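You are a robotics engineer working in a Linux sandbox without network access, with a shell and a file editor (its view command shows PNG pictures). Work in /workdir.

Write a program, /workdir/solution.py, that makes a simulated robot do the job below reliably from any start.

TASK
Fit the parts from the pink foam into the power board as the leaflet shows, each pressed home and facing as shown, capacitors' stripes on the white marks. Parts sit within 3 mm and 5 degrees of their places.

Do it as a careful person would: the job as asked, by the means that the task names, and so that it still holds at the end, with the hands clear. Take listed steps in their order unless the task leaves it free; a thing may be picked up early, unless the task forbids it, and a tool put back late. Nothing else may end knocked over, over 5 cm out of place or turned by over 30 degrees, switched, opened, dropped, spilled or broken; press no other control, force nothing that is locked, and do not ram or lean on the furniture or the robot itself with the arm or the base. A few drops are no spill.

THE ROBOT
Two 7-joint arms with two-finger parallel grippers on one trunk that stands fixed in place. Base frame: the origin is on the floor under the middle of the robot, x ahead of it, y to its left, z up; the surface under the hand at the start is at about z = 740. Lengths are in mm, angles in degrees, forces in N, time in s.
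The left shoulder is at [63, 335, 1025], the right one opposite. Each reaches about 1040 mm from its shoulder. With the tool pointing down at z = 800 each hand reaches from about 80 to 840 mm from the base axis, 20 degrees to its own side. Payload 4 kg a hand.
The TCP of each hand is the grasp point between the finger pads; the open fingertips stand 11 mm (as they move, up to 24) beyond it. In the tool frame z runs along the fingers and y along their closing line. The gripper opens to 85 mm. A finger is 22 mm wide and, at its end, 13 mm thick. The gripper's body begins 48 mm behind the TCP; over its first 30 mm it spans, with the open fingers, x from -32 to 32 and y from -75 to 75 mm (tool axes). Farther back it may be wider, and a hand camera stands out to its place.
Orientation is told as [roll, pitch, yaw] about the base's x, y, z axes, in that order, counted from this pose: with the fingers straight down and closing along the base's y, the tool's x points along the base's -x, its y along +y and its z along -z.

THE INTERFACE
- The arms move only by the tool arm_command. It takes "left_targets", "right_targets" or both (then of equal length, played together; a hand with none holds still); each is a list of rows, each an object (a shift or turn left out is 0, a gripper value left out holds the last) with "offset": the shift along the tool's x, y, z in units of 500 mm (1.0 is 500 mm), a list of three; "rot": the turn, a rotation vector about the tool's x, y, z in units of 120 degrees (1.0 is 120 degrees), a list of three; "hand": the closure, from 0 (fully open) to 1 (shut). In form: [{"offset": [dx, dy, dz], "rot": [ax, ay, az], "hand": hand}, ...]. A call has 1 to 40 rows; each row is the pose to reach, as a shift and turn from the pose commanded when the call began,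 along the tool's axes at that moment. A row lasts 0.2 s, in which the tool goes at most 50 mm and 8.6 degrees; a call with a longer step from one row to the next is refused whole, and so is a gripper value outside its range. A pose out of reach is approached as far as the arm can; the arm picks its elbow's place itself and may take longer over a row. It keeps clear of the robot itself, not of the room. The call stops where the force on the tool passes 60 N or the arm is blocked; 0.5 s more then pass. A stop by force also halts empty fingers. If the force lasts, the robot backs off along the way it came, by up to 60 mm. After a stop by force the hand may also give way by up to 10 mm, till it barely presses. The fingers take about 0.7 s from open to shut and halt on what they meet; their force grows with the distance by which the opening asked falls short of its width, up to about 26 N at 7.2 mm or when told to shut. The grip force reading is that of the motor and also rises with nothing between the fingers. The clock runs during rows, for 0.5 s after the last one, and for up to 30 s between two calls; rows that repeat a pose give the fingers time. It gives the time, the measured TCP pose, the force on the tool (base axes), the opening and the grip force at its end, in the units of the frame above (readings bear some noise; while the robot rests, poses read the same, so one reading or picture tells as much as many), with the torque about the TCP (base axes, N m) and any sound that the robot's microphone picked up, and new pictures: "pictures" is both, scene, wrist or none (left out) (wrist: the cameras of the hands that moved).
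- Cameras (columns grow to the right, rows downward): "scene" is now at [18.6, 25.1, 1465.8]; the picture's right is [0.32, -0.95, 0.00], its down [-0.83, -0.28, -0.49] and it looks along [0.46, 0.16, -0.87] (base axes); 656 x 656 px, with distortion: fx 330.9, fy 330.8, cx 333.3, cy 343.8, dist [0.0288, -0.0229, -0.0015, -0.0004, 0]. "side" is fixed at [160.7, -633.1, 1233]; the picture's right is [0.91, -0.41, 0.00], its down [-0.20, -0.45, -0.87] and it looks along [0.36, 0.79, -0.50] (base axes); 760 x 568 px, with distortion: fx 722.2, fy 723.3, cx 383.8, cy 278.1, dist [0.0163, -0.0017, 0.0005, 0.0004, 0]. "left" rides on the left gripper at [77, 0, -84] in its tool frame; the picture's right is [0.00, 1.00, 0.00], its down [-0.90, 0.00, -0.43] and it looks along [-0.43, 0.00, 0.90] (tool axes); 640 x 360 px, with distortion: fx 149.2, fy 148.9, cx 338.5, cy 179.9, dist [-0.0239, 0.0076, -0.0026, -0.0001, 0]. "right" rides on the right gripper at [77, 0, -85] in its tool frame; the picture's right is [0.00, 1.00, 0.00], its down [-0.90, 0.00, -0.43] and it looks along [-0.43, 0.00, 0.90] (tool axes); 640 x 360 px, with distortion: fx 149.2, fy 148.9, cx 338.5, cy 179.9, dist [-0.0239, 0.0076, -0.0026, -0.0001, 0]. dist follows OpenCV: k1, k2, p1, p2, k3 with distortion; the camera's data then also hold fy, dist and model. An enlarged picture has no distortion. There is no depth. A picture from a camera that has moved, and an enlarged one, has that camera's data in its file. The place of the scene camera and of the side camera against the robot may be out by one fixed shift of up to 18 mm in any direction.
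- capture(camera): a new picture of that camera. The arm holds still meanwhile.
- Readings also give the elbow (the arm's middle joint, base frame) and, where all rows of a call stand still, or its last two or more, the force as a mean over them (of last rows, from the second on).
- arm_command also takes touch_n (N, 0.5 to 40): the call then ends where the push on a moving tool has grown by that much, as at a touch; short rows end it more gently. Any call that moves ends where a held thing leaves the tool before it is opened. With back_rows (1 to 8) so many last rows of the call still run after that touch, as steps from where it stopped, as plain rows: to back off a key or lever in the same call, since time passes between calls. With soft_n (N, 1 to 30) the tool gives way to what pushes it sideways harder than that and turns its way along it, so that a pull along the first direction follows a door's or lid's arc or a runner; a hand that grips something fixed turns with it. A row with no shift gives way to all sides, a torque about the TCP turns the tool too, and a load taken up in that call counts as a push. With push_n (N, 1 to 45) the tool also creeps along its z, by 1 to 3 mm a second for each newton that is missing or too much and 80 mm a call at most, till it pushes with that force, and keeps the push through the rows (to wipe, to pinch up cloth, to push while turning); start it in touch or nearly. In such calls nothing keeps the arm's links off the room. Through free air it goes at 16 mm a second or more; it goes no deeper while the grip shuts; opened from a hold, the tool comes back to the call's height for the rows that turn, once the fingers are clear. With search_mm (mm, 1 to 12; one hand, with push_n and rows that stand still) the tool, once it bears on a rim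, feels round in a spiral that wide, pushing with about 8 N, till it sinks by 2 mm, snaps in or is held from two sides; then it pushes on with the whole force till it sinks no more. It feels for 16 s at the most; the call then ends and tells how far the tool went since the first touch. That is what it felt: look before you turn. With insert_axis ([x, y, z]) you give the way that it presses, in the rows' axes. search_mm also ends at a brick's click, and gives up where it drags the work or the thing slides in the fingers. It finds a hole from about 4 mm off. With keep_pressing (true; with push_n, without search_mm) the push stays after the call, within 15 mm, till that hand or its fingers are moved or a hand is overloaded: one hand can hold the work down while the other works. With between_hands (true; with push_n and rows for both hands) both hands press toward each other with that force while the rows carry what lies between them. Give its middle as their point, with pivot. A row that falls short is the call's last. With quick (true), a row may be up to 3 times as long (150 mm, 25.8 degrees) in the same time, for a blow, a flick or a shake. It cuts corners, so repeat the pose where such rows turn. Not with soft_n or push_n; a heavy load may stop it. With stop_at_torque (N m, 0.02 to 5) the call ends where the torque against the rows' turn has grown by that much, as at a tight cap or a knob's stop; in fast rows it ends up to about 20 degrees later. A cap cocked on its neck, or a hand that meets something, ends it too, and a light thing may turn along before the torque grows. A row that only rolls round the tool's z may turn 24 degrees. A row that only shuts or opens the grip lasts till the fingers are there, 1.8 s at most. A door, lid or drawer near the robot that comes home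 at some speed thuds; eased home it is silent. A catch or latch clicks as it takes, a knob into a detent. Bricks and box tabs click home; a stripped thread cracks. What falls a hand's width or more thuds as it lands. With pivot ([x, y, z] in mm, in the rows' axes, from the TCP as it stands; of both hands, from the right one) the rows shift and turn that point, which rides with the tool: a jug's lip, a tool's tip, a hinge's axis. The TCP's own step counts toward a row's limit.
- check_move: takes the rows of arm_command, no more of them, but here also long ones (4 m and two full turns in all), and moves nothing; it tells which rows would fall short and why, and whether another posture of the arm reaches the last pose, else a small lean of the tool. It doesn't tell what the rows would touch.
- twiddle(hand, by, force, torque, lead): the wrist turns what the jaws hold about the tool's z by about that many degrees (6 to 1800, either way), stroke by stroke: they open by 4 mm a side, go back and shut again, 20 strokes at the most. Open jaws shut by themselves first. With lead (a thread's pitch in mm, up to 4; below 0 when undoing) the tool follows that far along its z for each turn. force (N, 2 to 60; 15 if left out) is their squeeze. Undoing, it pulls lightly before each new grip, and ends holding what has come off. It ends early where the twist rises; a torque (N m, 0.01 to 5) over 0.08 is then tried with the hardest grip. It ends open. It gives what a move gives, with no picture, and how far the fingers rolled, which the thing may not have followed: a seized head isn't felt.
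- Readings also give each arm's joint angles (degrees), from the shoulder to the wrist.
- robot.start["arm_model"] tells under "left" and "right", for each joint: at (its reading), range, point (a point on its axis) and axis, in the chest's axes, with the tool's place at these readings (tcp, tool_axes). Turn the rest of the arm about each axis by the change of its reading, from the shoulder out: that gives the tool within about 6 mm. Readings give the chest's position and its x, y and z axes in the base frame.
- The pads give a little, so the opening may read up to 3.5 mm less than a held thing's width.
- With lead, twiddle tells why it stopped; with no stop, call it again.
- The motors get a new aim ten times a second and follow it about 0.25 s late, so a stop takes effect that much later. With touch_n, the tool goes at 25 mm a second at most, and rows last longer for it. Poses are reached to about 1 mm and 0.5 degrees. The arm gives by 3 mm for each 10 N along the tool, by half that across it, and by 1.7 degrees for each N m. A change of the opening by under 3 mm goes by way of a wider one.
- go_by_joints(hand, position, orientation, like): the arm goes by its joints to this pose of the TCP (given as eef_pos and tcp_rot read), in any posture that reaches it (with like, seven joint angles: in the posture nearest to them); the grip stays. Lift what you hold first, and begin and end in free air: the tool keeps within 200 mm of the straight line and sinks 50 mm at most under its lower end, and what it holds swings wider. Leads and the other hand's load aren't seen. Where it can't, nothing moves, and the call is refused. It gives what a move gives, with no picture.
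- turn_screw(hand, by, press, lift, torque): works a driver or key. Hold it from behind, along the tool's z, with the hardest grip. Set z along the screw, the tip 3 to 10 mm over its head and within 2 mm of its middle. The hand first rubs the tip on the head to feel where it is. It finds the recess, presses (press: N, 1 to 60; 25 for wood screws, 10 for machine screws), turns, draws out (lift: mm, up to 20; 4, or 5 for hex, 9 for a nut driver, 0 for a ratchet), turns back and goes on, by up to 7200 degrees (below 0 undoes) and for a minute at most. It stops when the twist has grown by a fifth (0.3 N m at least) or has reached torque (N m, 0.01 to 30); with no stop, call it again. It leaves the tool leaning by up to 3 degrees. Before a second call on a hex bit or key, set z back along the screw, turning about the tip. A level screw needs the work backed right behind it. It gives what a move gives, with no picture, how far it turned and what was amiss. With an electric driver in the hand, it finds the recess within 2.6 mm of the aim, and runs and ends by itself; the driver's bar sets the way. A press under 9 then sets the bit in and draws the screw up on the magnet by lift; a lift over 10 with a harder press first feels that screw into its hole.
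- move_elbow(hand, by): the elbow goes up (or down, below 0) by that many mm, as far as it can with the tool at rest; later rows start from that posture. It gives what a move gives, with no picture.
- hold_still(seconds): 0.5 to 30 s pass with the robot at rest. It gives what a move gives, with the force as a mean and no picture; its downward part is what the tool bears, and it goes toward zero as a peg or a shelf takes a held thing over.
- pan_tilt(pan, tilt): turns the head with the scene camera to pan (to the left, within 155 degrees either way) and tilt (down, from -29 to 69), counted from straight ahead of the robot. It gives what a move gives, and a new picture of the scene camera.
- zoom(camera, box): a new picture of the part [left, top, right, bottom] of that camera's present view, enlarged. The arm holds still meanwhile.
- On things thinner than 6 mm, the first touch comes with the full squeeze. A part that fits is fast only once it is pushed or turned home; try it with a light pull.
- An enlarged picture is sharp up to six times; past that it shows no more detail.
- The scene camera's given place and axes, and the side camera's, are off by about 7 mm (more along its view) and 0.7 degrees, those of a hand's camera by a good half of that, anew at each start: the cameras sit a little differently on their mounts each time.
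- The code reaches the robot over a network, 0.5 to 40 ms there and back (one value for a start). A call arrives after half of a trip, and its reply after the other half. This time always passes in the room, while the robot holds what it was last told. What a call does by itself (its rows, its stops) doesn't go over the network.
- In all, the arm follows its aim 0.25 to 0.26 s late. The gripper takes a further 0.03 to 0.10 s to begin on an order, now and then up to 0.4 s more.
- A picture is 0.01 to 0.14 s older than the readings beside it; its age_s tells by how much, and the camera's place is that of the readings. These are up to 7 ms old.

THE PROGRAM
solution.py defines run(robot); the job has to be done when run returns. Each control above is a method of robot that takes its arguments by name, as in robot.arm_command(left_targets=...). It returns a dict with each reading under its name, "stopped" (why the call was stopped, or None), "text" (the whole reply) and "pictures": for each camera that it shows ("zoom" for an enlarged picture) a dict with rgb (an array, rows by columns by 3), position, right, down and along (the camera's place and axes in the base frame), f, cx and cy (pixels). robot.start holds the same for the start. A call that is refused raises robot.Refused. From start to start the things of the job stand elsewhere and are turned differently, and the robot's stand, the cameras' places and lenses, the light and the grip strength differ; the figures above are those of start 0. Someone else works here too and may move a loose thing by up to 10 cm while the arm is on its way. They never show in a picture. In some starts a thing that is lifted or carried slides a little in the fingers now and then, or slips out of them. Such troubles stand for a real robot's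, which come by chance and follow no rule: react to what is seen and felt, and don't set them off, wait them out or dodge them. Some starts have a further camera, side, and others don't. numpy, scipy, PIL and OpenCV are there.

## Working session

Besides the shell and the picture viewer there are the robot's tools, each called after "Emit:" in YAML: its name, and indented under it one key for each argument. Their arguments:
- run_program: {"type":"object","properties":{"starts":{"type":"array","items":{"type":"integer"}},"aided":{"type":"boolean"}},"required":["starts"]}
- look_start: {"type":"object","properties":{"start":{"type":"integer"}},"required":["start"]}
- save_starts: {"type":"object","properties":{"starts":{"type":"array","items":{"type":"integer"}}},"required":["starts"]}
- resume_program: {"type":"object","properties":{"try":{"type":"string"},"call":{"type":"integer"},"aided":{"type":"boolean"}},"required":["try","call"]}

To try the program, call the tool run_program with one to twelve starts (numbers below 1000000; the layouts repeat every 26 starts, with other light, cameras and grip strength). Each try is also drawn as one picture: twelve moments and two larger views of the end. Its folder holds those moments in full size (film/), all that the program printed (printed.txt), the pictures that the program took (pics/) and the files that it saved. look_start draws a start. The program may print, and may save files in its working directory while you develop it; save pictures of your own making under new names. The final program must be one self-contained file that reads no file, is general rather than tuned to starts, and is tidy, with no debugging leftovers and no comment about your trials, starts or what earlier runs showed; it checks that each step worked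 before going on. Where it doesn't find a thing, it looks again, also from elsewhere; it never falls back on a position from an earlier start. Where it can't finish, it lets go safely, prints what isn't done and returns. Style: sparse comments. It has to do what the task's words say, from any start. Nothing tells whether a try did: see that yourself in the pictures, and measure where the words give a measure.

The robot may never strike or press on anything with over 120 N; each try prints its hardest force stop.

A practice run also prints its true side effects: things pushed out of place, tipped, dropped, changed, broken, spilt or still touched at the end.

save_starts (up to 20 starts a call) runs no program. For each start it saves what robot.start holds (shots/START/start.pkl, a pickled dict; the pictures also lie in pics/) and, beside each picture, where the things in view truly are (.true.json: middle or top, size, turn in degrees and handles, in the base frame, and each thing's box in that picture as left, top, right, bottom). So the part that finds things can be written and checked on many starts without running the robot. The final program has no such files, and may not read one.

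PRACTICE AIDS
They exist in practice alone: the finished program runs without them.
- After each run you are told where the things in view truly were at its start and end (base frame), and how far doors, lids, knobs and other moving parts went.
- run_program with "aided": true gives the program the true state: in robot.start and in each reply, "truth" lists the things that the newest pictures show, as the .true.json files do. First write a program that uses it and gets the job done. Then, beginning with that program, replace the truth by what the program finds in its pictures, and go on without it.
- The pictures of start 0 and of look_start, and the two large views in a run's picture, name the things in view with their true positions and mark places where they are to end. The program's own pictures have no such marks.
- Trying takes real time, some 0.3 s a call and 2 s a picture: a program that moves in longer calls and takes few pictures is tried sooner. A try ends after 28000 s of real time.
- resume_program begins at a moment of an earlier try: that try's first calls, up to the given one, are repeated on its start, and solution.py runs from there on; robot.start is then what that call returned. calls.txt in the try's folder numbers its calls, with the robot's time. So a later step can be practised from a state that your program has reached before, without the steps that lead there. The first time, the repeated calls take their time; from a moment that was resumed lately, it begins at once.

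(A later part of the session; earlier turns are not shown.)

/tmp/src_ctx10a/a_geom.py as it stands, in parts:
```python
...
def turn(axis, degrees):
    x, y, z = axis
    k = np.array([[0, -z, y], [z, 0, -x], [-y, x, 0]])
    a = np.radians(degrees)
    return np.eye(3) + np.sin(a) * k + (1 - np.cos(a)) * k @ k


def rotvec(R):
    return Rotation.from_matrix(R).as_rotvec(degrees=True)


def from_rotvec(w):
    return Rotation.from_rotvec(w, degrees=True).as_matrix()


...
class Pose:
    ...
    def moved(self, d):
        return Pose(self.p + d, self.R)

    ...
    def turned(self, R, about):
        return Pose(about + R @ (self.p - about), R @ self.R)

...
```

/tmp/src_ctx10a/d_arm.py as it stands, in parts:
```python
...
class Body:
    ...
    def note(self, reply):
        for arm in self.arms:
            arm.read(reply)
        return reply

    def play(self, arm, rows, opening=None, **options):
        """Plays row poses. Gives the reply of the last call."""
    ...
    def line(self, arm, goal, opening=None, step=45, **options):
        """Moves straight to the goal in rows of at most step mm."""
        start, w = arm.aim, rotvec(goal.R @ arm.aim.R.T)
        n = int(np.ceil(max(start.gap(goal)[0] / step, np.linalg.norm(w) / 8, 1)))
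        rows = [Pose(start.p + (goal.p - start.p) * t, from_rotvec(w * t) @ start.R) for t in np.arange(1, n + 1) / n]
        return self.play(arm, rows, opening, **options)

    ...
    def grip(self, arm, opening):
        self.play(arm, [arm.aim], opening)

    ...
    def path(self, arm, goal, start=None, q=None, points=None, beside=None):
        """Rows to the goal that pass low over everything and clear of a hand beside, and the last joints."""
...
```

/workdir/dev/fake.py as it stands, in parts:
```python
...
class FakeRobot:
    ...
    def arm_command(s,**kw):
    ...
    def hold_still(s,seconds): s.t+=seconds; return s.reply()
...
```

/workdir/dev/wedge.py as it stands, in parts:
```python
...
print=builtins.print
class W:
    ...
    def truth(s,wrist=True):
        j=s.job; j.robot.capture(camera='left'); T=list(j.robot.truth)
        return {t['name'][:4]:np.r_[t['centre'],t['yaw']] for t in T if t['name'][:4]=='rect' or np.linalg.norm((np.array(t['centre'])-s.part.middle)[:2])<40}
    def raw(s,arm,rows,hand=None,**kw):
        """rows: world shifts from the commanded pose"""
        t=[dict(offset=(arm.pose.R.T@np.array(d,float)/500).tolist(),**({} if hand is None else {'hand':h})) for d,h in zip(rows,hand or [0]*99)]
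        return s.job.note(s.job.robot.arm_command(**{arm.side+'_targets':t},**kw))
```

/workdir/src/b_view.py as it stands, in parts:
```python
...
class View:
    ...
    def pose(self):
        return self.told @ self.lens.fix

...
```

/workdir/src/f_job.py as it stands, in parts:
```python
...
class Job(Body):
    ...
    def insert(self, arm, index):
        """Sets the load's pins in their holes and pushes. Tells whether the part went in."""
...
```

View /workdir/pics/t.png

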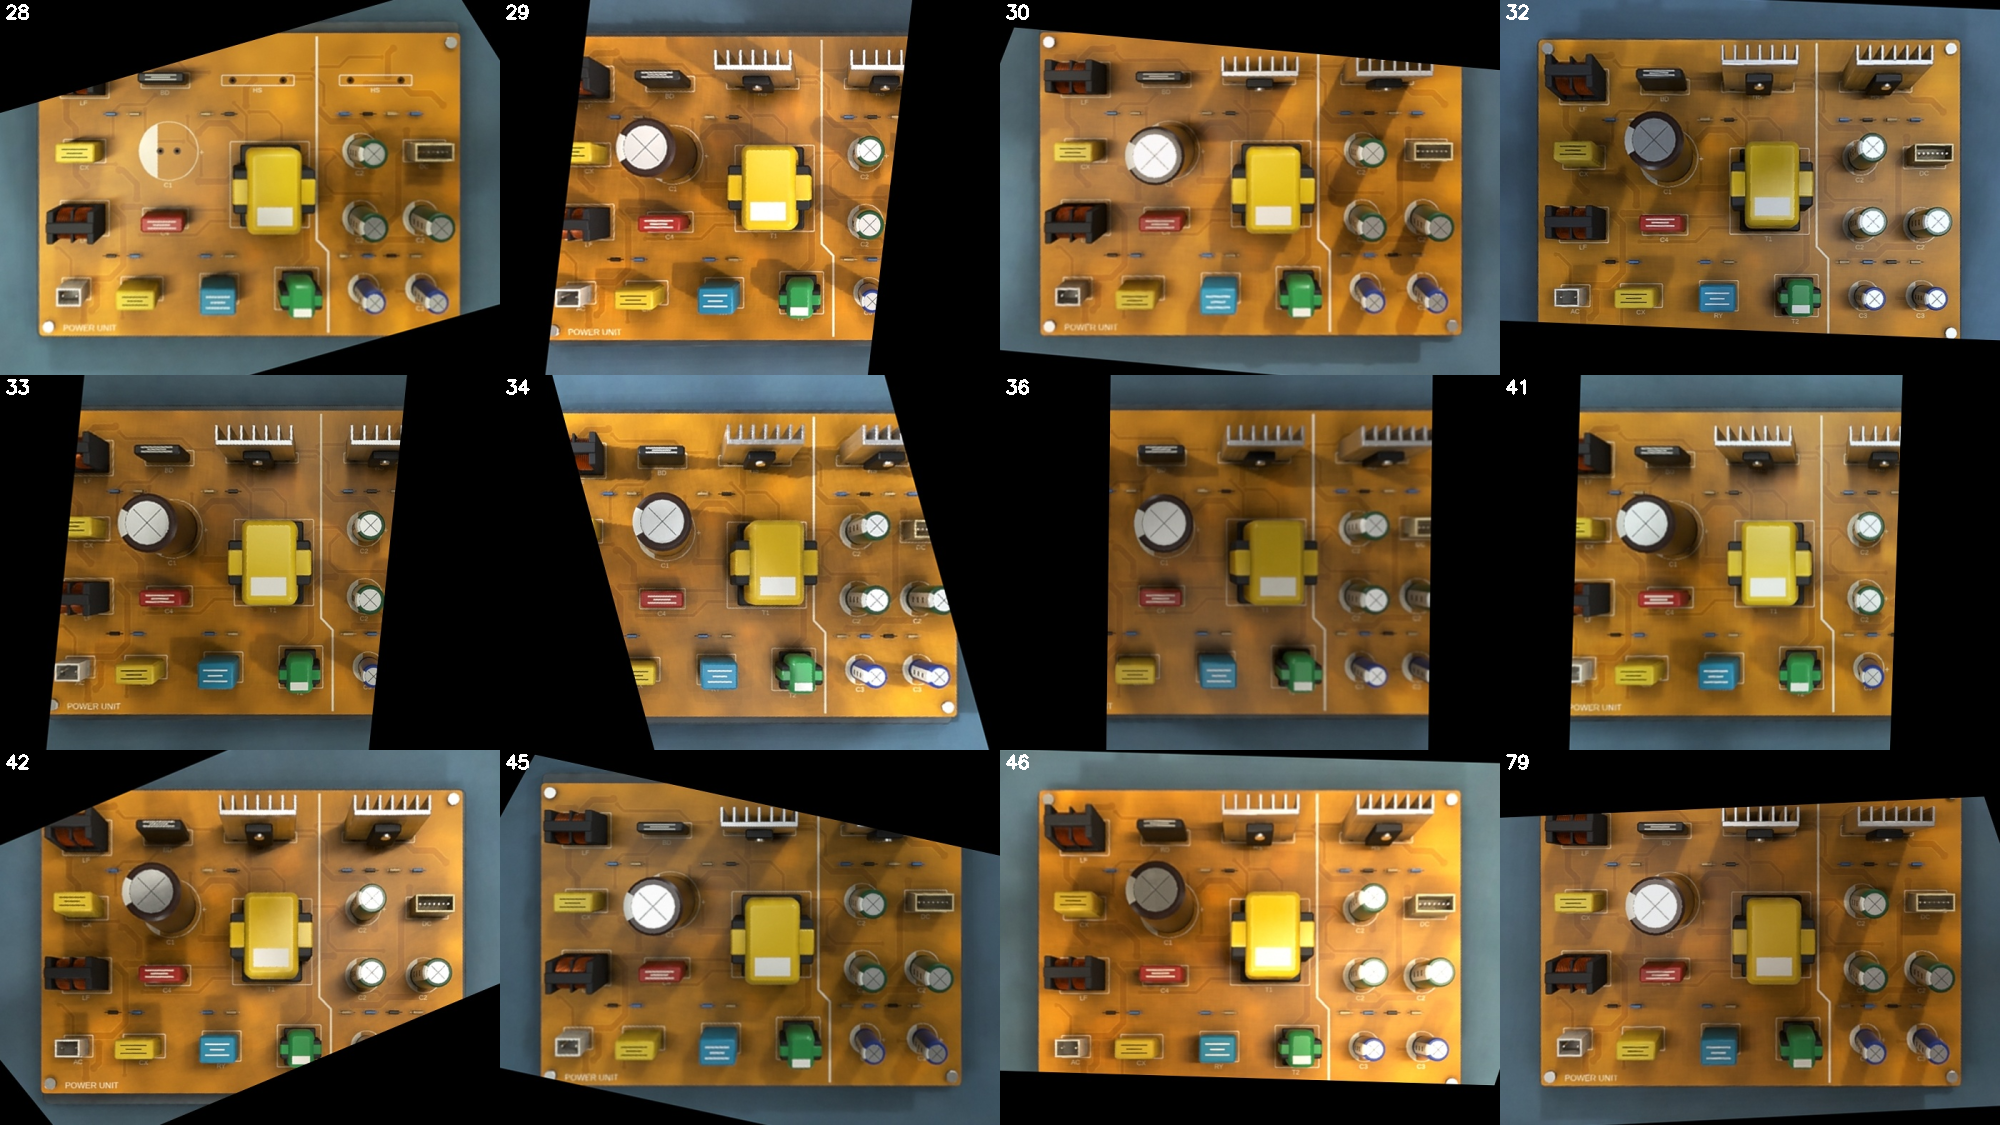

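```bash
cd /workdir; cat dev/wedge.py; grep -n "pull\|hold\|TROUBLE\|plan CX" runs/023_start17/events.txt | sed -n 1,200p | awk 'NR<8 || (NR>8 && NR<60)' | cut -c1-110 | tail -52; for r in 024 025 026 027; do echo "-- $r"; cut -c1-170 runs/${r}_start17/printed.txt | head -24; done
```

```text
import sys; sys.path.insert(0,'/workdir/dev')
from harness import *
import harness, builtins
print=builtins.print
class W:
    def __init__(s,robot,run='023_start17',call=318):
        s.job,s.part=harness.resumed(robot,run,call); s.L,s.R=s.job.arms
    def truth(s,wrist=True):
        j=s.job; j.robot.capture(camera='left'); T=list(j.robot.truth)
        return {t['name'][:4]:np.r_[t['centre'],t['yaw']] for t in T if t['name'][:4]=='rect' or np.linalg.norm((np.array(t['centre'])-s.part.middle)[:2])<40}
    def raw(s,arm,rows,hand=None,**kw):
        """rows: world shifts from the commanded pose"""
        t=[dict(offset=(arm.pose.R.T@np.array(d,float)/500).tolist(),**({} if hand is None else {'hand':h})) for d,h in zip(rows,hand or [0]*99)]
        return s.job.note(s.job.robot.arm_command(**{arm.side+'_targets':t},**kw))
70:#317  creep hold_foam short 5.8 err [ 1.8 -1.4  5.9]
72:#319  pull CX -0.15 z 783.7 w 22.1 other 16
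73:#321  pull CX 1.77 z 786.6 w 22.0 other 16
74:#323  pull CX 0.94 z 789.7 w 22.0 other 15
75:#325  pull CX 1.52 z 792.3 w 22.0 other 16
76:#327  pull CX -3.36 z 795.3 w 0.2 other 15
77:#328 TROUBLE in loosen Trouble the right arm was held up: stopped in row 2 (left hand): the held thing left
80:#340 plan CX give right cost 1.2 tilt 1 w 22.0/32 at [ 596.2 -215.3  766.4]
83:#353  pull CX -0.09 z 772.4 w 21.9 other 1
96:#393 plan CX fit left cost 0.1 tilt 2 w 22.0/32 at [420.5  37.2 783.3]
99:#406  creep hold_foam short 5.8 err [ 0.2 -1.   5.9]
100:#407  hold True strength 8.0 force 18 gap 79
101:#408  pull CX -0.31 z 783.7 w 22.1 other 18
102:#410  pull CX 2.07 z 786.7 w 22.1 other 17
103:#412  pull CX 0.70 z 789.1 w 22.1 other 15
104:#414  pull CX 0.80 z 791.6 w 22.1 other 15
105:#416  pull CX -2.02 z 794.9 w 0.1 other 16
106:#417 TROUBLE in loosen Trouble the right arm was held up: stopped in row 1 (left hand): the held thing lef
109:#431 plan CX fit left cost 0.0 tilt 1 w 22.0/32 at [437.3  36.  783.5]
112:#445  creep hold_foam short 6.0 err [-0.8  0.2  6.1]
113:#446  hold True strength 7.8 force 12 gap 82
114:#447  pull CX -0.06 z 783.4 w 21.8 other 13
115:#449  pull CX 2.80 z 786.5 w 21.8 other 15
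116:#451  pull CX 1.38 z 788.8 w 21.8 other 12
117:#453  pull CX 0.82 z 791.0 w 21.8 other 14
118:#455  pull CX -1.86 z 794.9 w 0.1 other 15
119:#456 TROUBLE in loosen Trouble the right arm was held up: stopped in row 1 (left hand): the held thing lef
122:#469 plan CX fit left cost 0.1 tilt 1 w 11.0/21 at [455.9  32.8 783.9]
125:#484  creep hold_foam short 5.9 err [-0.1 -2.8  5.9]
126:#485  hold True strength 8.0 force 18 gap 122
127:#486  pull CX -3.57 z 786.1 w 10.9 other 17
128:#488  pull CX -0.46 z 788.5 w 11.3 other 15
129:#490  pull CX 1.20 z 790.9 w 11.3 other 16
130:#492  pull CX -2.56 z 794.8 w 0.4 other 15
131:#493 TROUBLE in loosen Trouble the right arm was held up: stopped in row 2 (left hand): the held thing lef
135:#544 plan CX fit left cost 0.3 tilt 1 w 11.0/21 at [453.8  35.  783.6]
138:#557  creep hold_foam short 5.4 err [-0.7  0.5  5.4]
139:#558  hold True strength 8.0 force 19 gap 107
140:#559  pull CX -3.57 z 785.5 w 10.8 other 20
141:#561  pull CX -0.15 z 788.2 w 11.0 other 16
142:#563  pull CX 0.54 z 789.4 w 11.0 other 15
143:#565  pull CX 2.41 z 791.8 w 11.0 other 15
144:#566 TROUBLE in loosen Trouble the left arm was held up: stopped in row 1 (left hand): the held thing left
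146:#570 TROUBLE in fetch Lost the mains capacitor could not be taken
149:#613 TROUBLE in inspect Lost the mains capacitor is out of reach
152:#656 TROUBLE in fetch Lost no mains capacitor was found
155:#702 TROUBLE in fetch Lost no mains capacitor was found
159:#750 plan CX fit left cost 0.3 tilt 1 w 22.0/32 at [453.4  37.  783.3]
162:#763  creep hold_foam short 5.1 err [-1.5 -1.   5.3]
163:#764  hold True strength 8.0 force 17 gap 107
164:#765  pull CX -0.21 z 783.9 w 22.0 other 18
165:#767  pull CX 1.28 z 786.3 w 22.0 other 17
-- 024
0 [404.4  38.8 785.9] w 21.9 F [ 0.7 -0.2  0.1] R [-1.1 -1.2 14.5] {'mains c': array([402.,  38., 759., -80.,   0.]), 'rectifi': array([442., -43., 760., -89.,   0.])}
up [404.9  40.4 788.4] w 22.2 F [ 1.1  3.7 -1.2] R [-0.8 -3.2 14.9] {'mains c': array([404.,  40., 759., -80.,   0.]), 'rectifi': array([440., -46., 760., -93.,   0.])}
up [403.9  38.9 791.3] w 22.2 F [-0.1  2.6 -2.6] R [-0.  -2.1 14.3] {'mains c': array([403.,  38., 759., -81.,   0.]), 'rectifi': array([438., -47., 760., -93.,   0.])}
up [405.3  38.  794.8] w 0.0 F [-0.4  0.5  2.9] R [ 0.2 -2.4 15. ] {'mains c': array([406.,  36., 759., -85.,   0.]), 'rectifi': array([439., -49., 760., -95.,   0.])}
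open [404.7  38.  795. ] w 32.0 F [ 0.2  0.1 -0.1] R [-0.5 -3.1 15.3] {'mains c': array([406.,  36., 759., -83.,   0.]), 'rectifi': array([440., -49., 760., -95.,   0.])}
down [404.4  37.5 786.9] w 32.0 F [-0.1  0.2  0.1] R [-0.9 -2.9 15.5] {'mains c': array([406.,  36., 759., -83.,   0.]), 'rectifi': array([440., -49., 760., -95.,   0.])}
shut [403.7  37.3 787.5] w 22.3 F [-2.  -0.8  2. ] R [ 0.6  0.2 14. ] {'mains c': array([406.,  37., 759., -84.,   0.]), 'rectifi': array([440., -47., 760., -95.,   0.])}
up [404.5  37.5 788.9] w 22.3 F [-1.9 -0.8  0.5] R [ 1.   1.  13.8] {'mains c': array([406.,  37., 759., -83.,   0.]), 'rectifi': array([440., -47., 760., -95.,   0.])}
up [404.1  38.7 791.4] w 22.4 F [-2.1 -1.3 -0.8] R [ 1.6  1.7 13.2] {'mains c': array([405.,  38., 759., -82.,   0.]), 'rectifi': array([442., -45., 760., -93.,   0.])}
up [404.2  38.3 795. ] w 0.2 F [-0.5 -0.1  1.5] R [ 3.2  0.1 13.9] {'mains c': array([414.,  40., 759., -86.,   0.]), 'rectifi': array([447., -45., 760., -95.,   0.])}
open [404.1  38.  795. ] w 31.7 F [-0.1 -0.   0. ] R [ 3.1 -0.4 13.8] {'mains c': array([420.,  41., 759., -85.,   0.]), 'rectifi': array([450., -46., 760., -97.,   0.])}
helper up [404.2  38.  794.9] w 31.7 F [-0.1 -0.1  0.1] R [0.1 0.  0.2] {'mains c': array([416.,  39., 759., -87.,   1.]), 'rectifi': array([447., -47., 760., -97.,   0.]
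 [404.2  38.  794.9] w 31.7 F [-0.  -0.1  0.1] R [ 0.2  0.  -0.3] {'mains c': array([416.,  39., 759., -87.,   1.]), 'rectifi': array([447., -47., 760., -97.,   0.])}
-- 025
0 [404.4  38.8 785.9] w 21.9 F 0.8 R 14.6 [402.  38. 759. -80.] [442. -43. 760. -89.]
quick [403.7  38.9 790.2] w 21.9 F 9.4 R 15.0 [401.  39. 760. -80.] [443. -42. 760. -90.]
open [404.1  38.7 790.7] w 32.0 F 0.8 R 13.9 [403.  39. 759. -78.] [444. -42. 760. -90.]
shut [404.9  39.2 785.7] w 22.3 F 3.2 R 13.0 [402.  39. 759. -80.] [444. -42. 760. -90.]
twist 12 [402.5  38.  787. ] w 22.8 F 2.2 R 15.9 [400.  37. 759. -75.] [446. -41. 760. -87.]
twist -12 [407.8  40.  787.8] w 22.4 F 2.9 R 14.0 [405.  40. 759. -89.] [443. -42. 760. -91.]
twist 0 [406.   40.4 787.8] w 22.1 F 5.9 R 14.0 [403.  40. 759. -80.] [443. -42. 760. -91.]
shut [401.6  39.3 784.6] w 21.8 F 4.4 R 14.0 [404.  39. 759. -81.] [443. -42. 760. -91.]
tilt 6 [402.6  40.9 784.7] w 22.8 F 4.9 R 14.2 [405.  39. 759. -81.] [444. -42. 760. -91.]
tilt 12 [403.2  43.9 786.8] w 23.3 F 4.1 R 15.6 [405.  39. 759. -81.] [444. -42. 760. -91.]
tilt 18 [402.9  46.8 787.9] w 23.3 F 6.0 R 15.7 [405.  40. 759. -81.] [444. -42. 760. -91.]
shut [405.7  36.5 794.2] w 0.0 F 20.3 R 15.0 [418.  28. 759. -87.] [448. -58. 760. -99.]
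tilt -6 [405.9  33.4 795.2] w 0.0 F 4.4 R 0.5 [418.  28. 759. -87.] [448. -58. 760. -99.]
tilt -12 [407.7  30.4 794.9] w 0.0 F 20.3 R 0.9 [424.  28. 759. -89.] [ 452.  -59.  760. -100.]
tilt -18 [408.1  27.8 794.7] w 0.0 F 37.0 R 0.8 [424.  28. 759. -89.] [ 452.  -59.  760. -100.]
shut [401.6  38.  776.7] w 0.3 F 17.0 R 0.6 [ 454.  -76.  760. -100.]
-- 026
8 779.4 782.3 22.2 [  0.1   0.5 -13.6] R 14 [403.  39. 759. -78.] [443. -42. 760. -89.]
8 785.1 786.9 22.2 [-1.4 -0.2 -9.8] R 14 [408.  41. 759. -80.] [447. -42. 760. -91.]
11 783.4 790.3 21.9 [ -3.5   0.4 -13. ] R 13 [410.  42. 759. -79.] [449. -40. 760. -90.]
11 782.8 789.3 22.0 [ -1.8   2.8 -11.3] R 14 [410.  40. 759. -79.] [450. -41. 760. -90.]
11 782.9 788.6 21.9 [  0.    2.6 -13.3] R 14 [409.  40. 759. -79.] [449. -41. 760. -90.]
11 783.3 788.7 21.8 [ -0.9   2.5 -10.2] R 14 [410.  39. 759. -79.] [450. -42. 760. -90.]
Traceback (most recent call last):
  File "solution.py", line 13, in run
    try: r=job.play(L,[L.aim.moved(rise*Z)],soft=None) if 0 else job.play(L,[L.aim.moved(rise*Z)])
                                                                 ~~~~~~~~^^^^^^^^^^^^^^^^^^^^^^^^^
  File "/workdir/src/d_arm.py", line 170, in play
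    raise Trouble(f"the {arm.side} arm was held up: {reply['stopped']}")
harness.Trouble: the left arm was held up: None

During handling of the above exception, another exception occurred:

Traceback (most recent call last):
  File "solution.py", line 14, in run
    except Trouble as e: print(e); break
                         ~~~~~^^^
-- 027
2 [403.5  39.9 778.8] 783.3 [  0.1   2.1 -20.6] R 25 [401.  40. 759. -78.] [442. -42. 760. -89.]
5 [402.9  40.7 780.1] 785.5 [  0.4   4.2 -13.5] R 24 [400.  40. 759. -76.] [442. -40. 760. -88.]
8 [407.2  33.8 794.8] 795.1 [-0.6 -0.3  0.5] R 1 [409.  36. 759. -79.] [450. -45. 760. -88.]
11 [408.9  33.7 785. ] 795.9 [-0.1  0.2  1.1] R 1 [429.  32. 759. -80.] [465. -53. 760. -93.]
14 [407.3  34.6 784.4] 796.8 [ 0.5  0.2 -0.4] R 1 [429.  32. 759. -80.] [465. -53. 760. -93.]
17 [407.4  35.1 785.2] 796.6 [-0.4  0.1 -0.3] R 1 [429.  32. 759. -80.] [465. -53. 760. -93.]
20 [408.3  34.1 784.5] 796.6 [ 0.2 -0.2  1.3] R 0 [429.  32. 759. -80.] [465. -53. 760. -93.]
23 [408.8  35.3 783.5] 796.6 [-0.2  0.4 -0.1] R 1 [429.  32. 759. -80.] [465. -53. 760. -93.]
26 [407.4  34.1 784.7] 796.6 [-0.4  0.2  0.5] R 1 [429.  32. 759. -80.] [465. -53. 760. -93.]
29 [406.7  34.8 785.6] 796.6 [-0.1  0.5 -0.3] R 0 [429.  32. 759. -80.] [465. -53. 760. -93.]
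```

```bash
cd /workdir; for s in 28 29 30 36 41 46; do echo "== $s"; grep " pull \| hold T\|plan\| held\|fit measure" runs/028_start$s/events.txt | awk '/plan/{p=$0;n=0;out="";big=0} /pull/{out=out" "$4"@"$6; if($4>0.45)big=1} /fit measure/{if(big){print p; print "   "out; print "   "$0; big=0}}' | cut -c1-420; done
```

```text
== 28
#786 plan C2 fit left cost 0.6 tilt 1 w 15.9/26 at [491.3 -59.2 789. ]
    -0.14@789.4 8.16@789.6 8.43@789.7 8.07@789.8 7.61@790.2 7.24@790.3 8.69@790.4 8.38@790.6 5.96@790.7 5.48@790.7 8.68@790.8 8.46@790.9 8.16@791.1 7.73@791.2 7.23@791.4 6.63@791.5 8.73@791.7 8.88@791.8 6.28@791.9 6.11@792.0 9.19@792.2 8.79@792.3 6.36@792.4 9.15@792.5 6.61@792.7 6.06@792.7 9.15@792.9 8.87@793.0 6.34@793.1 5.97@793.2 9.00@793.4 8.83@793.5 6.47@793.6 5.92@793.7 8.75@793.9 8.96@794.1 7.07@798.5 0.12@796
   #886  fit measure C2 score 0.28 margin 0.08 mid [ 407.7 -120.4  816.7] z [2.3 7.1 6.6] d [ 1.3  0.5 -0.5] [ 0.9 -2.4 -0.3] cpu 0.7
#1228 plan T1 fit left cost 0.1 tilt 0 w 48.0/58 at [461.8 269.5 808.9]
    2.20@813.4 -0.64@811.6 1.68@813.6 -0.63@816.6 -0.11@818.8
   #1263  fit measure T1 score 0.37 margin 0.13 mid [ 409.6 -120.   821.2] z [2.  7.  6.9] d [ 0.2 -0.3  0.7] [0.4 1.3 0.1] cpu 0.4
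#1371 plan T1 fit left cost 0.1 tilt 2 w 44.0/54 at [461.8 269.8 810. ]
    1.75@813.8 -0.68@810.3 4.74@811.6 2.33@813.4 -0.27@815.3 -0.25@818.1
   #1404  fit measure T1 score 0.33 margin 0.12 mid [ 410.  -121.3  819. ] z [1.8 7.2 6.7] d [0.4 0.5 0.2] [ 0.3 -1.4 -0.3] cpu 0.4
== 29
#284 plan CX fit left cost 4.3 tilt 6 w 22.0/32 at [ 474.5 -205.2  784.2]
    -2.76@784.8 1.24@787.3 1.23@787.3 1.17@787.3 1.10@787.3 1.23@787.3 0.96@786.8 1.07@786.8 0.94@786.8 0.99@786.8 1.01@786.8 0.96@786.8 0.85@786.8 1.04@786.8 0.98@786.8 0.79@786.8 1.10@786.8 1.00@786.8 0.84@786.8 0.79@786.8 0.82@787.5 0.81@787.5 0.82@787.5 1.01@788.1 0.91@788.1 0.89@788.1 0.88@788.1 0.96@788.1 0.87@788.1 0.95@788.1 0.82@788.1 1.08@788.0 0.99@788.0 0.84@788.0 0.85@788.0 1.01@788.4 0.99@788.3 0.78@788
   #404  fit measure CX score 0.27 margin 0.14 mid [405.5 -70.5 815.2] z [1.6 7.  7. ] d [ 0.2 -1.3 -1. ] [ 1.4  0.6 -0.1] cpu 0.3
== 30
#689 plan C2 fit left cost 1.3 tilt 10 w 16.0/26 at [394.6  14.  792.6]
    -0.12@792.9 5.08@793.4 7.41@793.9 6.34@794.6 2.33@797.6 -0.02@799.8 0.08@802.3
   #726  fit measure C2 score 0.25 margin 0.07 mid [ 458.9 -121.9  815.4] z [4.1 6.8 6. ] d [ 0.5 -0.4 -0.9] [ 0.9 -0.5 -0.1] cpu 0.7
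== 36
#222 plan CX fit left cost 0.3 tilt 6 w 22.0/32 at [269.2 -33.5 784.8]
    -0.26@785.0 8.26@785.9 6.97@786.4 6.13@786.7 5.95@787.2 6.09@787.9 8.80@788.2 -2.23@790.3 0.03@793.5
   #261  fit measure CX score 0.35 margin 0.20 mid [ 356.9 -122.3  815.2] z [2.1 7.  6.8] d [ 0.1 -0.2 -1. ] [ 1.8 -0.7  0.9] cpu 0.3
#411 plan RY fit left cost 0.0 tilt 1 w 20.0/30 at [352.3 -81.4 783.6]
    -0.05@783.9 7.92@784.5 6.46@785.0 7.48@785.7 6.35@786.2 5.88@786.6 5.70@787.3 8.15@788.0 0.71@790.6 -0.06@792.6
   #455  fit measure RY score 0.40 margin 0.26 mid [ 357.1 -121.3  815.7] z [2.  7.  6.8] d [-0.2 -0.1 -0.3] [-0.7  0.5  0.5] cpu 0.3
#737 plan C2 fit left cost 0.6 tilt 1 w 15.9/26 at [ 353.  -128.5  789.7]
    -0.21@790.3 6.69@791.2 6.62@791.2 5.56@790.4 3.84@790.5 5.64@790.5 3.41@790.6 3.09@790.7 2.75@790.7 5.63@790.9 5.76@790.9 3.22@790.9 2.99@791.3 5.95@791.5 3.36@791.4 5.76@791.6 5.60@791.6 3.38@791.7 3.03@791.7 5.73@791.6 5.64@791.7 3.39@791.7 3.18@791.7 5.74@791.9 3.75@791.9 3.53@791.9 5.67@792.0 5.92@792.3 3.77@792.3 3.38@792.3 3.19@792.4 6.05@792.6 5.90@792.6 5.77@792.6 3.88@792.7 3.64@792.7 3.29@792.7 3.06@792
   #890  fit measure C2 score 0.27 margin 0.08 mid [ 354.2 -122.   816. ] z [1.2 7.1 6.9] d [ 1.9 -0.5 -1.2] [1.1 3.4 0.2] cpu 0.7
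#1206 plan HS fit left cost 0.0 tilt 0 w 40.0/50 at [457.4  17.7 796.6]
    -0.39@797.3 7.61@797.7 6.76@798.3 5.64@798.7 5.24@798.8 7.35@799.3 7.08@800.0 8.55@800.8 6.46@801.7 -0.06@803.5 -0.12@806.6
   #1245  fit measure HS score 0.17 margin 0.10 mid [ 355.2 -121.1  816.3] z [1.3 7.2 6.8] d [-0.7 -1.3 -1.7] [ 2.5 -1.   0.7] cpu 0.3
== 41
#918 plan T2 fit left cost 0.0 tilt 1 w 23.0/33 at [449.9 117.7 783.6]
    -0.17@783.4 7.91@783.9 6.51@784.5 8.31@784.7 2.57@785.0 10.81@785.8 6.41@786.3 5.54@786.6 2.79@789.7 0.05@791.8
   #958  fit measure T2 score 0.29 margin 0.10 mid [455.3 -20.4 815. ] z [1.8 7.1 6.8] d [-0.1 -0.5  0. ] [ 0.1 -0.2 -0.5] cpu 0.4
== 46
#1106 plan T2 fit left cost 0.1 tilt 1 w 23.0/33 at [526.8 -68.5 783.4]
    -0.40@783.0 4.99@783.4 8.05@784.3 6.93@784.7 8.15@784.9 6.81@785.4 7.71@786.3 5.72@786.9 -2.32@788.9 0.09@792.4
   #1146  fit measure T2 score 0.25 margin 0.08 mid [ 409.1 -171.1  816. ] z [1.1 7.1 6.9] d [ 0.6 -0.5 -0.7] [ 4.3 -0.9  1.2] cpu 0.4
#1322 plan C1 fit right cost 0.8 tilt 1 w 29.5/39 at [ 528.2 -275.5  803.6]
    -0.57@803.2 7.11@803.7 6.47@804.1 5.50@804.7 7.06@805.2 6.51@805.9 5.71@806.1 6.12@806.5 5.40@806.9 2.70@810.0 -0.15@811.8 -0.20@815.1
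   #1370  fit measure C1 score 0.34 margin 0.10 mid [ 409.8 -169.9  815.6] z [ 1.8 -7.1  6.8] d [-0.3  0.6 -0.2] [-0.1 -0.1  0.6] cpu 0.7
```

```bash
cd /workdir; dev/f 023 17 300 322 170 | grep -v "^>>" | tail -14; cat > solution.py <<'E'
import sys; sys.path.insert(0,'/workdir/dev')
from wedge import *
def run(robot):
    w=W(robot); job,L,R=w.job,w.L,w.R
    start=w.part; home=L.pose; print('home',home.p,L.width)
    home=Pose(home.p*[1,1,0]+781.5*Z,home.R)
    for k in range(50):
        job.grip(L,30)
        job.play(L,[home]); a=L.pose.p.copy()
        job.grip(L,0); wd=L.width
        r=job.robot.arm_command(left_targets=[dict(offset=(L.aim.R.T@(7.5*Z)/500).tolist())]); job.note(r); L.aim=L.aim.moved(7.5*Z)
        f=r['left_ft_force']; z=L.pose.p[2]
        p=-job.note(job.robot.hold_still(seconds=1))['left_mean force'][2]
        if k%4==0 or p<0.3: print(k,a,'w',wd,'z %.1f %.1f'%(z,L.pose.p[2]),'F',f,'p %.1f'%p,'R %.0f'%R.force,*w.truth().values())
        if L.width<5: break
E
```

```text
#309 t=375.0 L1 [403.7 37.0 800.0] [-0.2 0.2 9.4] F[-0.2 -0.2 0.6] w31.9 
#310 t=376.7 L6 [403.7 37.8 782.6] [-0.2 0.2 9.4] F[-0.1 -0.2 0.0] w31.9 {'touch_n': 5}
#311 t=377.4 L1 [403.7 36.5 783.9] [-0.2 0.2 9.4] F[-0.7 -0.7 0.0] w31.9 
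#312 t=378.2 L1 [403.4 37.6 783.7] [-0.2 0.2 9.4] F[-0.1 0.7 -0.4] w31.9 
#313 t=379.3 L1 [403.4 37.6 783.9] [-0.2 0.3 9.5] F[0.08 -0.07 0.25] w22.1 
#314 t=380.6 R1 [481.3 -562.6 969.7] [0.2 -0.1 56.5] F[-0.07 -0.05 0.2] w0.0 
#315 t=384.3 R13 [404.4 -55.8 819.0] [39.7 0.1 0.0] F[-0.5 0.2 0.3] w0.0 
#316 t=385.1 R1 [408.3 -54.5 785.6] [39.8 0.0 0.1] F[-0.4 -0.2 0.1] w0.0 
#317 t=386.6 R5 [410.3 -57.7 776.5] [39.8 0.0 0.1] F[0.3 -0.2 1.1] w0.0 {'touch_n': 5} STOP 5 (right hand): touch
#318 t=387.7 R3 [410.4 -57.5 776.4] [40.1 -0.1 0.2] F[-0.1 -4.1 15.4] w0.0 {'touch_n': 35}
#319 hold t=390.2 
#320 t=390.9 L1 [403.5 38.2 784.3] [0.4 0.5 9.4] F[2.2 1.6 -5.4] w21.8 
#321 hold t=393.4 
#322 t=394.1 L1 [403.2 38.0 787.8] [0.2 0.4 9.3] F[0.4 1.9 -6.8] w22.0 
```

Emit:
resume_program:
  try: "023_start17"
  call: 318
  aided: true

```text
start 17: the program ran to its end; ended at 475 s after 85 calls; force stops 0; side effects: pb tray is still touched; picture: runs/029_start17/film.png
truly, at the start (base frame, mm): bare power board middle [417.0, 298.0, 755.0], turned -90.0 degrees; mains connector middle [277.0, -125.0, 745.0], turned -44.0 degrees; output connector middle [542.0, -167.0, 745.0], turned 74.0 degrees; mains capacitor middle [403.0, 37.0, 759.0], turned -81.0 degrees; mains capacitor middle [589.0, -214.0, 745.0], turned -98.0 degrees; film capacitor middle [288.0, -67.0, 744.0], turned 136.0 degrees; relay middle [476.0, 91.0, 747.0], turned 126.0 degrees; rectifier middle [443.0, -45.0, 760.0], turned -90.0 degrees; electrolytic capacitor middle [541.0, 105.0, 747.0], turned -78.0 degrees; electrolytic capacitor middle [279.0, 70.0, 747.0], turned 74.0 degrees; electrolytic capacitor middle [575.0, 9.0, 748.0], turned 89.0 degrees; electrolytic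 capacitor middle [444.0, -248.0, 748.0], turned -93.0 degrees; electrolytic capacitor middle [586.0, 114.0, 748.0], turned 18.0 degrees; line choke middle [575.0, -62.0, 749.0], turned 151.0 degrees; line choke middle [303.0, -13.0, 749.0], turned -87.0 degrees; standby transformer middle [262.0, 145.0, 751.0], turned 119.0 degrees
truly, at the end (base frame, mm): bare power board middle [417.0, 298.0, 755.0], turned -90.0 degrees; mains connector middle [355.0, 401.0, 773.0], turned -90.0 degrees; output connector middle [437.0, 194.0, 773.0], turned -90.0 degrees; mains capacitor middle [421.0, 43.0, 759.0], turned -82.0 degrees; mains capacitor middle [589.0, -214.0, 745.0], turned -98.0 degrees; film capacitor middle [397.0, 348.0, 775.0], turned 90.0 degrees; relay middle [476.0, 91.0, 747.0], turned 126.0 degrees; rectifier middle [455.0, -42.0, 760.0], turned -92.0 degrees; electrolytic capacitor middle [541.0, 105.0, 747.0], turned -78.0 degrees; electrolytic capacitor middle [279.0, 70.0, 747.0], turned 74.0 degrees; electrolytic capacitor middle [575.0, 9.0, 748.0], turned 89.0 degrees; electrolytic capacitor middle [444.0, -248.0, 748.0], turned -93.0 degrees; electrolytic capacitor middle [586.0, 114.0, 748.0], turned 18.0 degrees; line choke middle [578.0, -64.0, 749.0], turned 150.0 degrees; line choke middle [303.0, -13.0, 749.0], turned -87.0 degrees; standby transformer middle [262.0, 145.0, 751.0], turned 119.0 degrees
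home [404.4  38.8 785.9] 21.9
0 [404.4  38.2 781.2] w 22.0 z 783.8 788.5 F [0.1, 1.8, -11.5] p 7.4 R 17 [404.  39. 759. -79.] [442. -46. 760. -90.]
4 [404.9  38.6 781.8] w 22.4 z 784.7 789.8 F [-1.4, 0.8, -10.8] p 4.5 R 16 [410.  40. 759. -82.] [448. -43. 760. -90.]
8 [404.9  39.3 781.3] w 21.9 z 784.8 788.3 F [1.0, 0.7, -11.6] p 5.7 R 16 [411.  40. 759. -80.] [452. -41. 760. -89.]
12 [404.7  38.6 780.2] w 21.9 z 784.3 788.4 F [0.4, -1.7, -9.0] p 4.3 R 14 [410.  41. 759. -81.] [451. -41. 760. -90.]
15 [403.6  39.7 783. ] w 0.1 z 790.8 790.6 F [-1.2, -0.4, -0.4] p -0.3 R 12 [421.  43. 759. -82.] [455. -42. 760. -92.]
```

```bash
cd /workdir; cat > solution.py <<'E'
import sys; sys.path.insert(0,'/workdir/dev')
from wedge import *
def run(robot):
    w=W(robot); job,L,R=w.job,w.L,w.R
    R0=L.pose.R; rise=0
    for k in range(10):
        t=w.truth(); c=t['main']
        home=Pose([c[0],c[1],c[2]+22.5],turn(Z,t['rect'][3]+90-4.5)@R0)
        job.grip(L,30); job.play(L,[home]); job.grip(L,0); wd=L.width
        rows=[Pose(home.p+min(3+0.5*i,7.5)*Z,turn(Z,9*np.sin(i*np.pi/2))@home.R) for i in range(13)]
        rows=[rows[0]]+[p for a,b in zip(rows,rows[1:]) for p in (Pose((a.p+b.p)/2,from_rotvec(rotvec(b.R@a.R.T)/2)@a.R),b)]
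        r=job.play(L,rows); f=r['left_ft_force']
        print(k,'w',wd,L.width,'z %.1f'%(L.pose.p[2]),'F',f,'R %.0f'%R.force,*w.truth().values(),r['text'].count('pop'))
        if L.width<5: break
E
```

```text
(no output)
```

Emit:
resume_program:
  try: "023_start17"
  call: 318
  aided: true

```text
start 17: the program crashed; ended at 443 s after 38 calls; force stops 1, the hardest at 83 N; side effects: pb tray is still touched; picture: runs/030_start17/film.png
truly, at the start (base frame, mm): bare power board middle [417.0, 298.0, 755.0], turned -90.0 degrees; mains connector middle [277.0, -125.0, 745.0], turned -44.0 degrees; output connector middle [542.0, -167.0, 745.0], turned 74.0 degrees; mains capacitor middle [403.0, 37.0, 759.0], turned -81.0 degrees; mains capacitor middle [589.0, -214.0, 745.0], turned -98.0 degrees; film capacitor middle [288.0, -67.0, 744.0], turned 136.0 degrees; relay middle [476.0, 91.0, 747.0], turned 126.0 degrees; rectifier middle [443.0, -45.0, 760.0], turned -90.0 degrees; electrolytic capacitor middle [541.0, 105.0, 747.0], turned -78.0 degrees; electrolytic capacitor middle [279.0, 70.0, 747.0], turned 74.0 degrees; electrolytic capacitor middle [575.0, 9.0, 748.0], turned 89.0 degrees; electrolytic capacitor middle [444.0, -248.0, 748.0], turned -93.0 degrees; electrolytic capacitor middle [586.0, 114.0, 748.0], turned 18.0 degrees; line choke middle [575.0, -62.0, 749.0], turned 151.0 degrees; line choke middle [303.0, -13.0, 749.0], turned -87.0 degrees; standby transformer middle [262.0, 145.0, 751.0], turned 119.0 degrees
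truly, at the end (base frame, mm): bare power board middle [417.0, 298.0, 755.0], turned -90.0 degrees; mains connector middle [355.0, 401.0, 773.0], turned -90.0 degrees; output connector middle [437.0, 194.0, 773.0], turned -90.0 degrees; mains capacitor middle [428.0, 44.0, 759.0], turned -104.0 degrees; mains capacitor middle [589.0, -214.0, 745.0], turned -98.0 degrees; film capacitor middle [397.0, 348.0, 775.0], turned 90.0 degrees; relay middle [476.0, 91.0, 747.0], turned 126.0 degrees; rectifier middle [437.0, -49.0, 760.0], turned -113.0 degrees; electrolytic capacitor middle [541.0, 105.0, 747.0], turned -78.0 degrees; electrolytic capacitor middle [279.0, 70.0, 747.0], turned 74.0 degrees; electrolytic capacitor middle [575.0, 9.0, 748.0], turned 89.0 degrees; electrolytic capacitor middle [444.0, -248.0, 748.0], turned -93.0 degrees; electrolytic capacitor middle [586.0, 114.0, 748.0], turned 18.0 degrees; line choke middle [575.0, -62.0, 749.0], turned 151.0 degrees; line choke middle [294.0, -7.0, 749.0], turned -98.0 degrees; standby transformer middle [262.0, 145.0, 751.0], turned 119.0 degrees
0 w 22.8 21.9 z 790.1 F [1.0, 2.9, 1.2] R 17 [406.  39. 759. -84.] [441. -45. 760. -93.] 0
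1 w 22.3 22.3 z 790.8 F [1.4, 2.2, 3.2] R 14 [410.  39. 759. -86.] [442. -46. 760. -96.] 0
2 w 21.8 21.8 z 789.2 F [0.5, 4.3, -0.4] R 16 [412.  39. 759. -91.] [ 437.  -48.  760. -101.] 0
3 w 22.5 22.3 z 790.0 F [-0.2, 4.4, 1.9] R 15 [415.  38. 759. -96.] [ 431.  -52.  760. -106.] 0
4 w 22.3 22.1 z 789.5 F [0.6, 4.6, 3.3] R 14 [ 418.   38.  759. -100.] [ 429.  -53.  760. -110.] 0
5 w 21.8 21.8 z 789.2 F [0.1, 1.9, -2.4] R 16 [ 418.   38.  759. -105.] [ 427.  -53.  760. -110.] 0
Traceback (most recent call last):
  File "solution.py", line 9, in run
    job.grip(L,30); job.play(L,[home]); job.grip(L,0); wd=L.width
    ~~~~~~~~^^^^^^
  File "/workdir/src/d_arm.py", line 197, in grip
    self.play(arm, [arm.aim], opening)
    ~~~~~~~~~^^^^^^^^^^^^^^^^^^^^^^^^^
  File "/workdir/src/d_arm.py", line 170, in play
    raise Trouble(f"the {arm.side} arm was held up: {reply['stopped']}")
harness.Trouble: the left arm was held up: stopped in row 1 (left hand): the force on the tool passed its limit at 83 N (the readings are from after the stop); the commanded pose is now the measured one
```

```bash
cd /workdir; cat > solution.py <<'E'
import sys; sys.path.insert(0,'/workdir/dev')
from wedge import *
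def run(robot):
    w=W(robot); job,L,R=w.job,w.L,w.R
    def show(*a):
        t=w.truth(); c,b=t['main'],t['rect']
        print(*a,L.pose.p,'w',L.width,'F',job.robot.last_f if 0 else '','%.0f R %.0f'%(L.force,R.force),c,'rel',turn(Z,-b[3]-90)@(c-b)[:3],c[3]-b[3])
    job.play(R,[R.aim.moved(-8*Z)]); show('press')
    t=w.truth(); c=t['main']; home=Pose([c[0],c[1],781],L.pose.R)
    job.grip(L,30); job.play(L,[home]); job.grip(L,0); show('grip')
    for dy in (-3,-6,-9,-12,-6,0,3,6,9,12):
        job.play(L,[home.moved(dy*Y)]*12,touch_n=30); show(dy)
        if L.width<5 or L.force>25: break
E
```

```text
(no output)
```

Emit:
resume_program:
  try: "023_start17"
  call: 318
  aided: true

```text
start 17: the program crashed; ended at 392 s after 1 calls; force stops 0; side effects: pb tray is still touched; pb mains0 is still touched; picture: runs/031_start17/film.png
truly, at the start (base frame, mm): bare power board middle [417.0, 298.0, 755.0], turned -90.0 degrees; mains connector middle [277.0, -125.0, 745.0], turned -44.0 degrees; output connector middle [542.0, -167.0, 745.0], turned 74.0 degrees; mains capacitor middle [403.0, 37.0, 759.0], turned -81.0 degrees; mains capacitor middle [589.0, -214.0, 745.0], turned -98.0 degrees; film capacitor middle [288.0, -67.0, 744.0], turned 136.0 degrees; relay middle [476.0, 91.0, 747.0], turned 126.0 degrees; rectifier middle [443.0, -45.0, 760.0], turned -90.0 degrees; electrolytic capacitor middle [541.0, 105.0, 747.0], turned -78.0 degrees; electrolytic capacitor middle [279.0, 70.0, 747.0], turned 74.0 degrees; electrolytic capacitor middle [575.0, 9.0, 748.0], turned 89.0 degrees; electrolytic capacitor middle [444.0, -248.0, 748.0], turned -93.0 degrees; electrolytic capacitor middle [586.0, 114.0, 748.0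], turned 18.0 degrees; line choke middle [575.0, -62.0, 749.0], turned 151.0 degrees; line choke middle [303.0, -13.0, 749.0], turned -87.0 degrees; standby transformer middle [262.0, 145.0, 751.0], turned 119.0 degrees
truly, at the end (base frame, mm): bare power board middle [417.0, 298.0, 755.0], turned -90.0 degrees; mains connector middle [355.0, 401.0, 773.0], turned -90.0 degrees; output connector middle [437.0, 194.0, 773.0], turned -90.0 degrees; mains capacitor middle [402.0, 38.0, 759.0], turned -80.0 degrees; mains capacitor middle [589.0, -214.0, 745.0], turned -98.0 degrees; film capacitor middle [397.0, 348.0, 775.0], turned 90.0 degrees; relay middle [476.0, 91.0, 747.0], turned 126.0 degrees; rectifier middle [442.0, -43.0, 760.0], turned -89.0 degrees; electrolytic capacitor middle [541.0, 105.0, 747.0], turned -78.0 degrees; electrolytic capacitor middle [279.0, 70.0, 747.0], turned 74.0 degrees; electrolytic capacitor middle [575.0, 9.0, 748.0], turned 89.0 degrees; electrolytic capacitor middle [444.0, -248.0, 748.0], turned -93.0 degrees; electrolytic capacitor middle [586.0, 114.0, 748.0], turned 18.0 degrees; line choke middle [575.0, -62.0, 749.0], turned 151.0 degrees; line choke middle [303.0, -13.0, 749.0], turned -87.0 degrees; standby transformer middle [262.0, 145.0, 751.0], turned 119.0 degrees
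Traceback (most recent call last):
  File "solution.py", line 8, in run
    job.play(R,[R.aim.moved(-8*Z)]); show('press')
    ~~~~~~~~^^^^^^^^^^^^^^^^^^^^^^^
  File "/workdir/src/d_arm.py", line 170, in play
    raise Trouble(f"the {arm.side} arm was held up: {reply['stopped']}")
harness.Trouble: the right arm was held up: None
```

```bash
cd /workdir; sed -i 's/job.play(R,\[R.aim.moved(-8\*Z)\]);/w.raw(R,[(0,0,-3),(0,0,-6)]);/' solution.py
```

```text
(no output)
```

Emit:
resume_program:
  try: "023_start17"
  call: 318
  aided: true

```text
start 17: the program ran to its end; ended at 424 s after 27 calls; force stops 0; side effects: pb tray is still touched; pb mains0 is still touched; picture: runs/032_start17/film.png
truly, at the start (base frame, mm): bare power board middle [417.0, 298.0, 755.0], turned -90.0 degrees; mains connector middle [277.0, -125.0, 745.0], turned -44.0 degrees; output connector middle [542.0, -167.0, 745.0], turned 74.0 degrees; mains capacitor middle [403.0, 37.0, 759.0], turned -81.0 degrees; mains capacitor middle [589.0, -214.0, 745.0], turned -98.0 degrees; film capacitor middle [288.0, -67.0, 744.0], turned 136.0 degrees; relay middle [476.0, 91.0, 747.0], turned 126.0 degrees; rectifier middle [443.0, -45.0, 760.0], turned -90.0 degrees; electrolytic capacitor middle [541.0, 105.0, 747.0], turned -78.0 degrees; electrolytic capacitor middle [279.0, 70.0, 747.0], turned 74.0 degrees; electrolytic capacitor middle [575.0, 9.0, 748.0], turned 89.0 degrees; electrolytic capacitor middle [444.0, -248.0, 748.0], turned -93.0 degrees; electrolytic capacitor middle [586.0, 114.0, 748.0], turned 18.0 degrees; line choke middle [575.0, -62.0, 749.0], turned 151.0 degrees; line choke middle [303.0, -13.0, 749.0], turned -87.0 degrees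; standby transformer middle [262.0, 145.0, 751.0], turned 119.0 degrees
truly, at the end (base frame, mm): bare power board middle [417.0, 298.0, 755.0], turned -90.0 degrees; mains connector middle [355.0, 401.0, 773.0], turned -90.0 degrees; output connector middle [437.0, 194.0, 773.0], turned -90.0 degrees; mains capacitor middle [406.0, 45.0, 760.0], turned -81.0 degrees; mains capacitor middle [589.0, -214.0, 745.0], turned -98.0 degrees; film capacitor middle [397.0, 348.0, 775.0], turned 90.0 degrees; relay middle [476.0, 91.0, 747.0], turned 126.0 degrees; rectifier middle [444.0, -38.0, 760.0], turned -91.0 degrees; electrolytic capacitor middle [541.0, 105.0, 747.0], turned -78.0 degrees; electrolytic capacitor middle [279.0, 70.0, 747.0], turned 74.0 degrees; electrolytic capacitor middle [575.0, 9.0, 748.0], turned 89.0 degrees; electrolytic capacitor middle [444.0, -248.0, 748.0], turned -93.0 degrees; electrolytic capacitor middle [586.0, 114.0, 748.0], turned 18.0 degrees; line choke middle [575.0, -62.0, 749.0], turned 151.0 degrees; line choke middle [303.0, -13.0, 749.0], turned -87.0 degrees; standby transformer middle [262.0, 145.0, 751.0], turned 119.0 degrees
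press [404.4  38.8 785.9] w 21.9 F  2 R 30 [402.  38. 759. -80.] rel [-38.6  81.7  -1. ] 9.0
grip [401.4  38.6 781.3] w 22.2 F  3 R 28 [404.  39. 759. -80.] rel [-40.  82.  -1.] 10.0
-3 [401.4  38.1 781.3] w 22.2 F  6 R 29 [404.  38. 759. -80.] rel [-40.  81.  -1.] 10.0
-6 [401.4  37.  781.2] w 22.2 F  13 R 29 [404.  38. 759. -80.] rel [-40.  81.  -1.] 10.0
-9 [403.4  32.8 781. ] w 22.2 F  15 R 32 [406.  33. 759. -80.] rel [-39.  81.  -1.] 10.0
-12 [403.2  32.  781.3] w 22.2 F  22 R 33 [406.  32. 759. -80.] rel [-39.  80.  -1.] 10.0
-6 [403.2  32.2 781.2] w 22.2 F  24 R 33 [406.  32. 759. -80.] rel [-39.  80.  -1.] 10.0
0 [401.6  32.4 780.3] w 22.2 F  13 R 34 [406.  33. 759. -81.] rel [-39.  81.  -1.] 9.0
3 [399.5  33.6 780.2] w 22.2 F  5 R 32 [404.  34. 759. -81.] rel [-40.  81.  -1.] 9.0
6 [400.5  38.7 780.5] w 22.2 F  4 R 27 [404.  39. 759. -81.] rel [-40.  81.  -1.] 9.0
9 [402.2  42.9 780.5] w 22.2 F  7 R 26 [406.  43. 759. -81.] rel [-39.4  81.3  -1. ] 10.0
12 [402.3  45.3 780.8] w 22.2 F  12 R 25 [406.  45. 760. -81.] rel [-39.4  82.3   0. ] 10.0
```

```bash
cd /workdir; cat > solution.py <<'E'
import sys; sys.path.insert(0,'/workdir/dev')
from wedge import *
def run(robot):
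    w=W(robot); job,L,R=w.job,w.L,w.R
    def show(*a):
        t=w.truth(); c,b=t['main'],t['rect']
        print(*a,L.pose.p,'w',L.width,'%.0f R %.0f'%(L.force,R.force),c,'rel',turn(Z,-b[3]-90)@(c-b)[:3],c[3]-b[3])
    w.raw(R,[(0,0,-3),(0,0,-6)])
    job.grip(L,32); job.line(L,L.aim.moved(30*Z))
    t=w.truth(); c=t['main']; R0=turn(Z,-90)@L.pose.R
    job.line(L,Pose([c[0],c[1],815],R0),24); home=Pose([c[0],c[1],783],R0); job.line(L,home); job.grip(L,0); show('grip')
    long=turn(Z,c[3])@X; side=np.cross(Z,long); side*=np.sign(side[0]); axis=np.cross(Z,side); edge=np.array([c[0],c[1],753])+5.5*side
    for a in (5,10,15,20,25,30,35,40):
        goal=home.turned(turn(axis,a),edge)
        r=job.play(L,[goal]*10,touch_n=35); show(a,r['left_wrist_torque'],r['left_ft_force'])
        if L.width<5 or L.force>28: break
E
```

```text
(no output)
```

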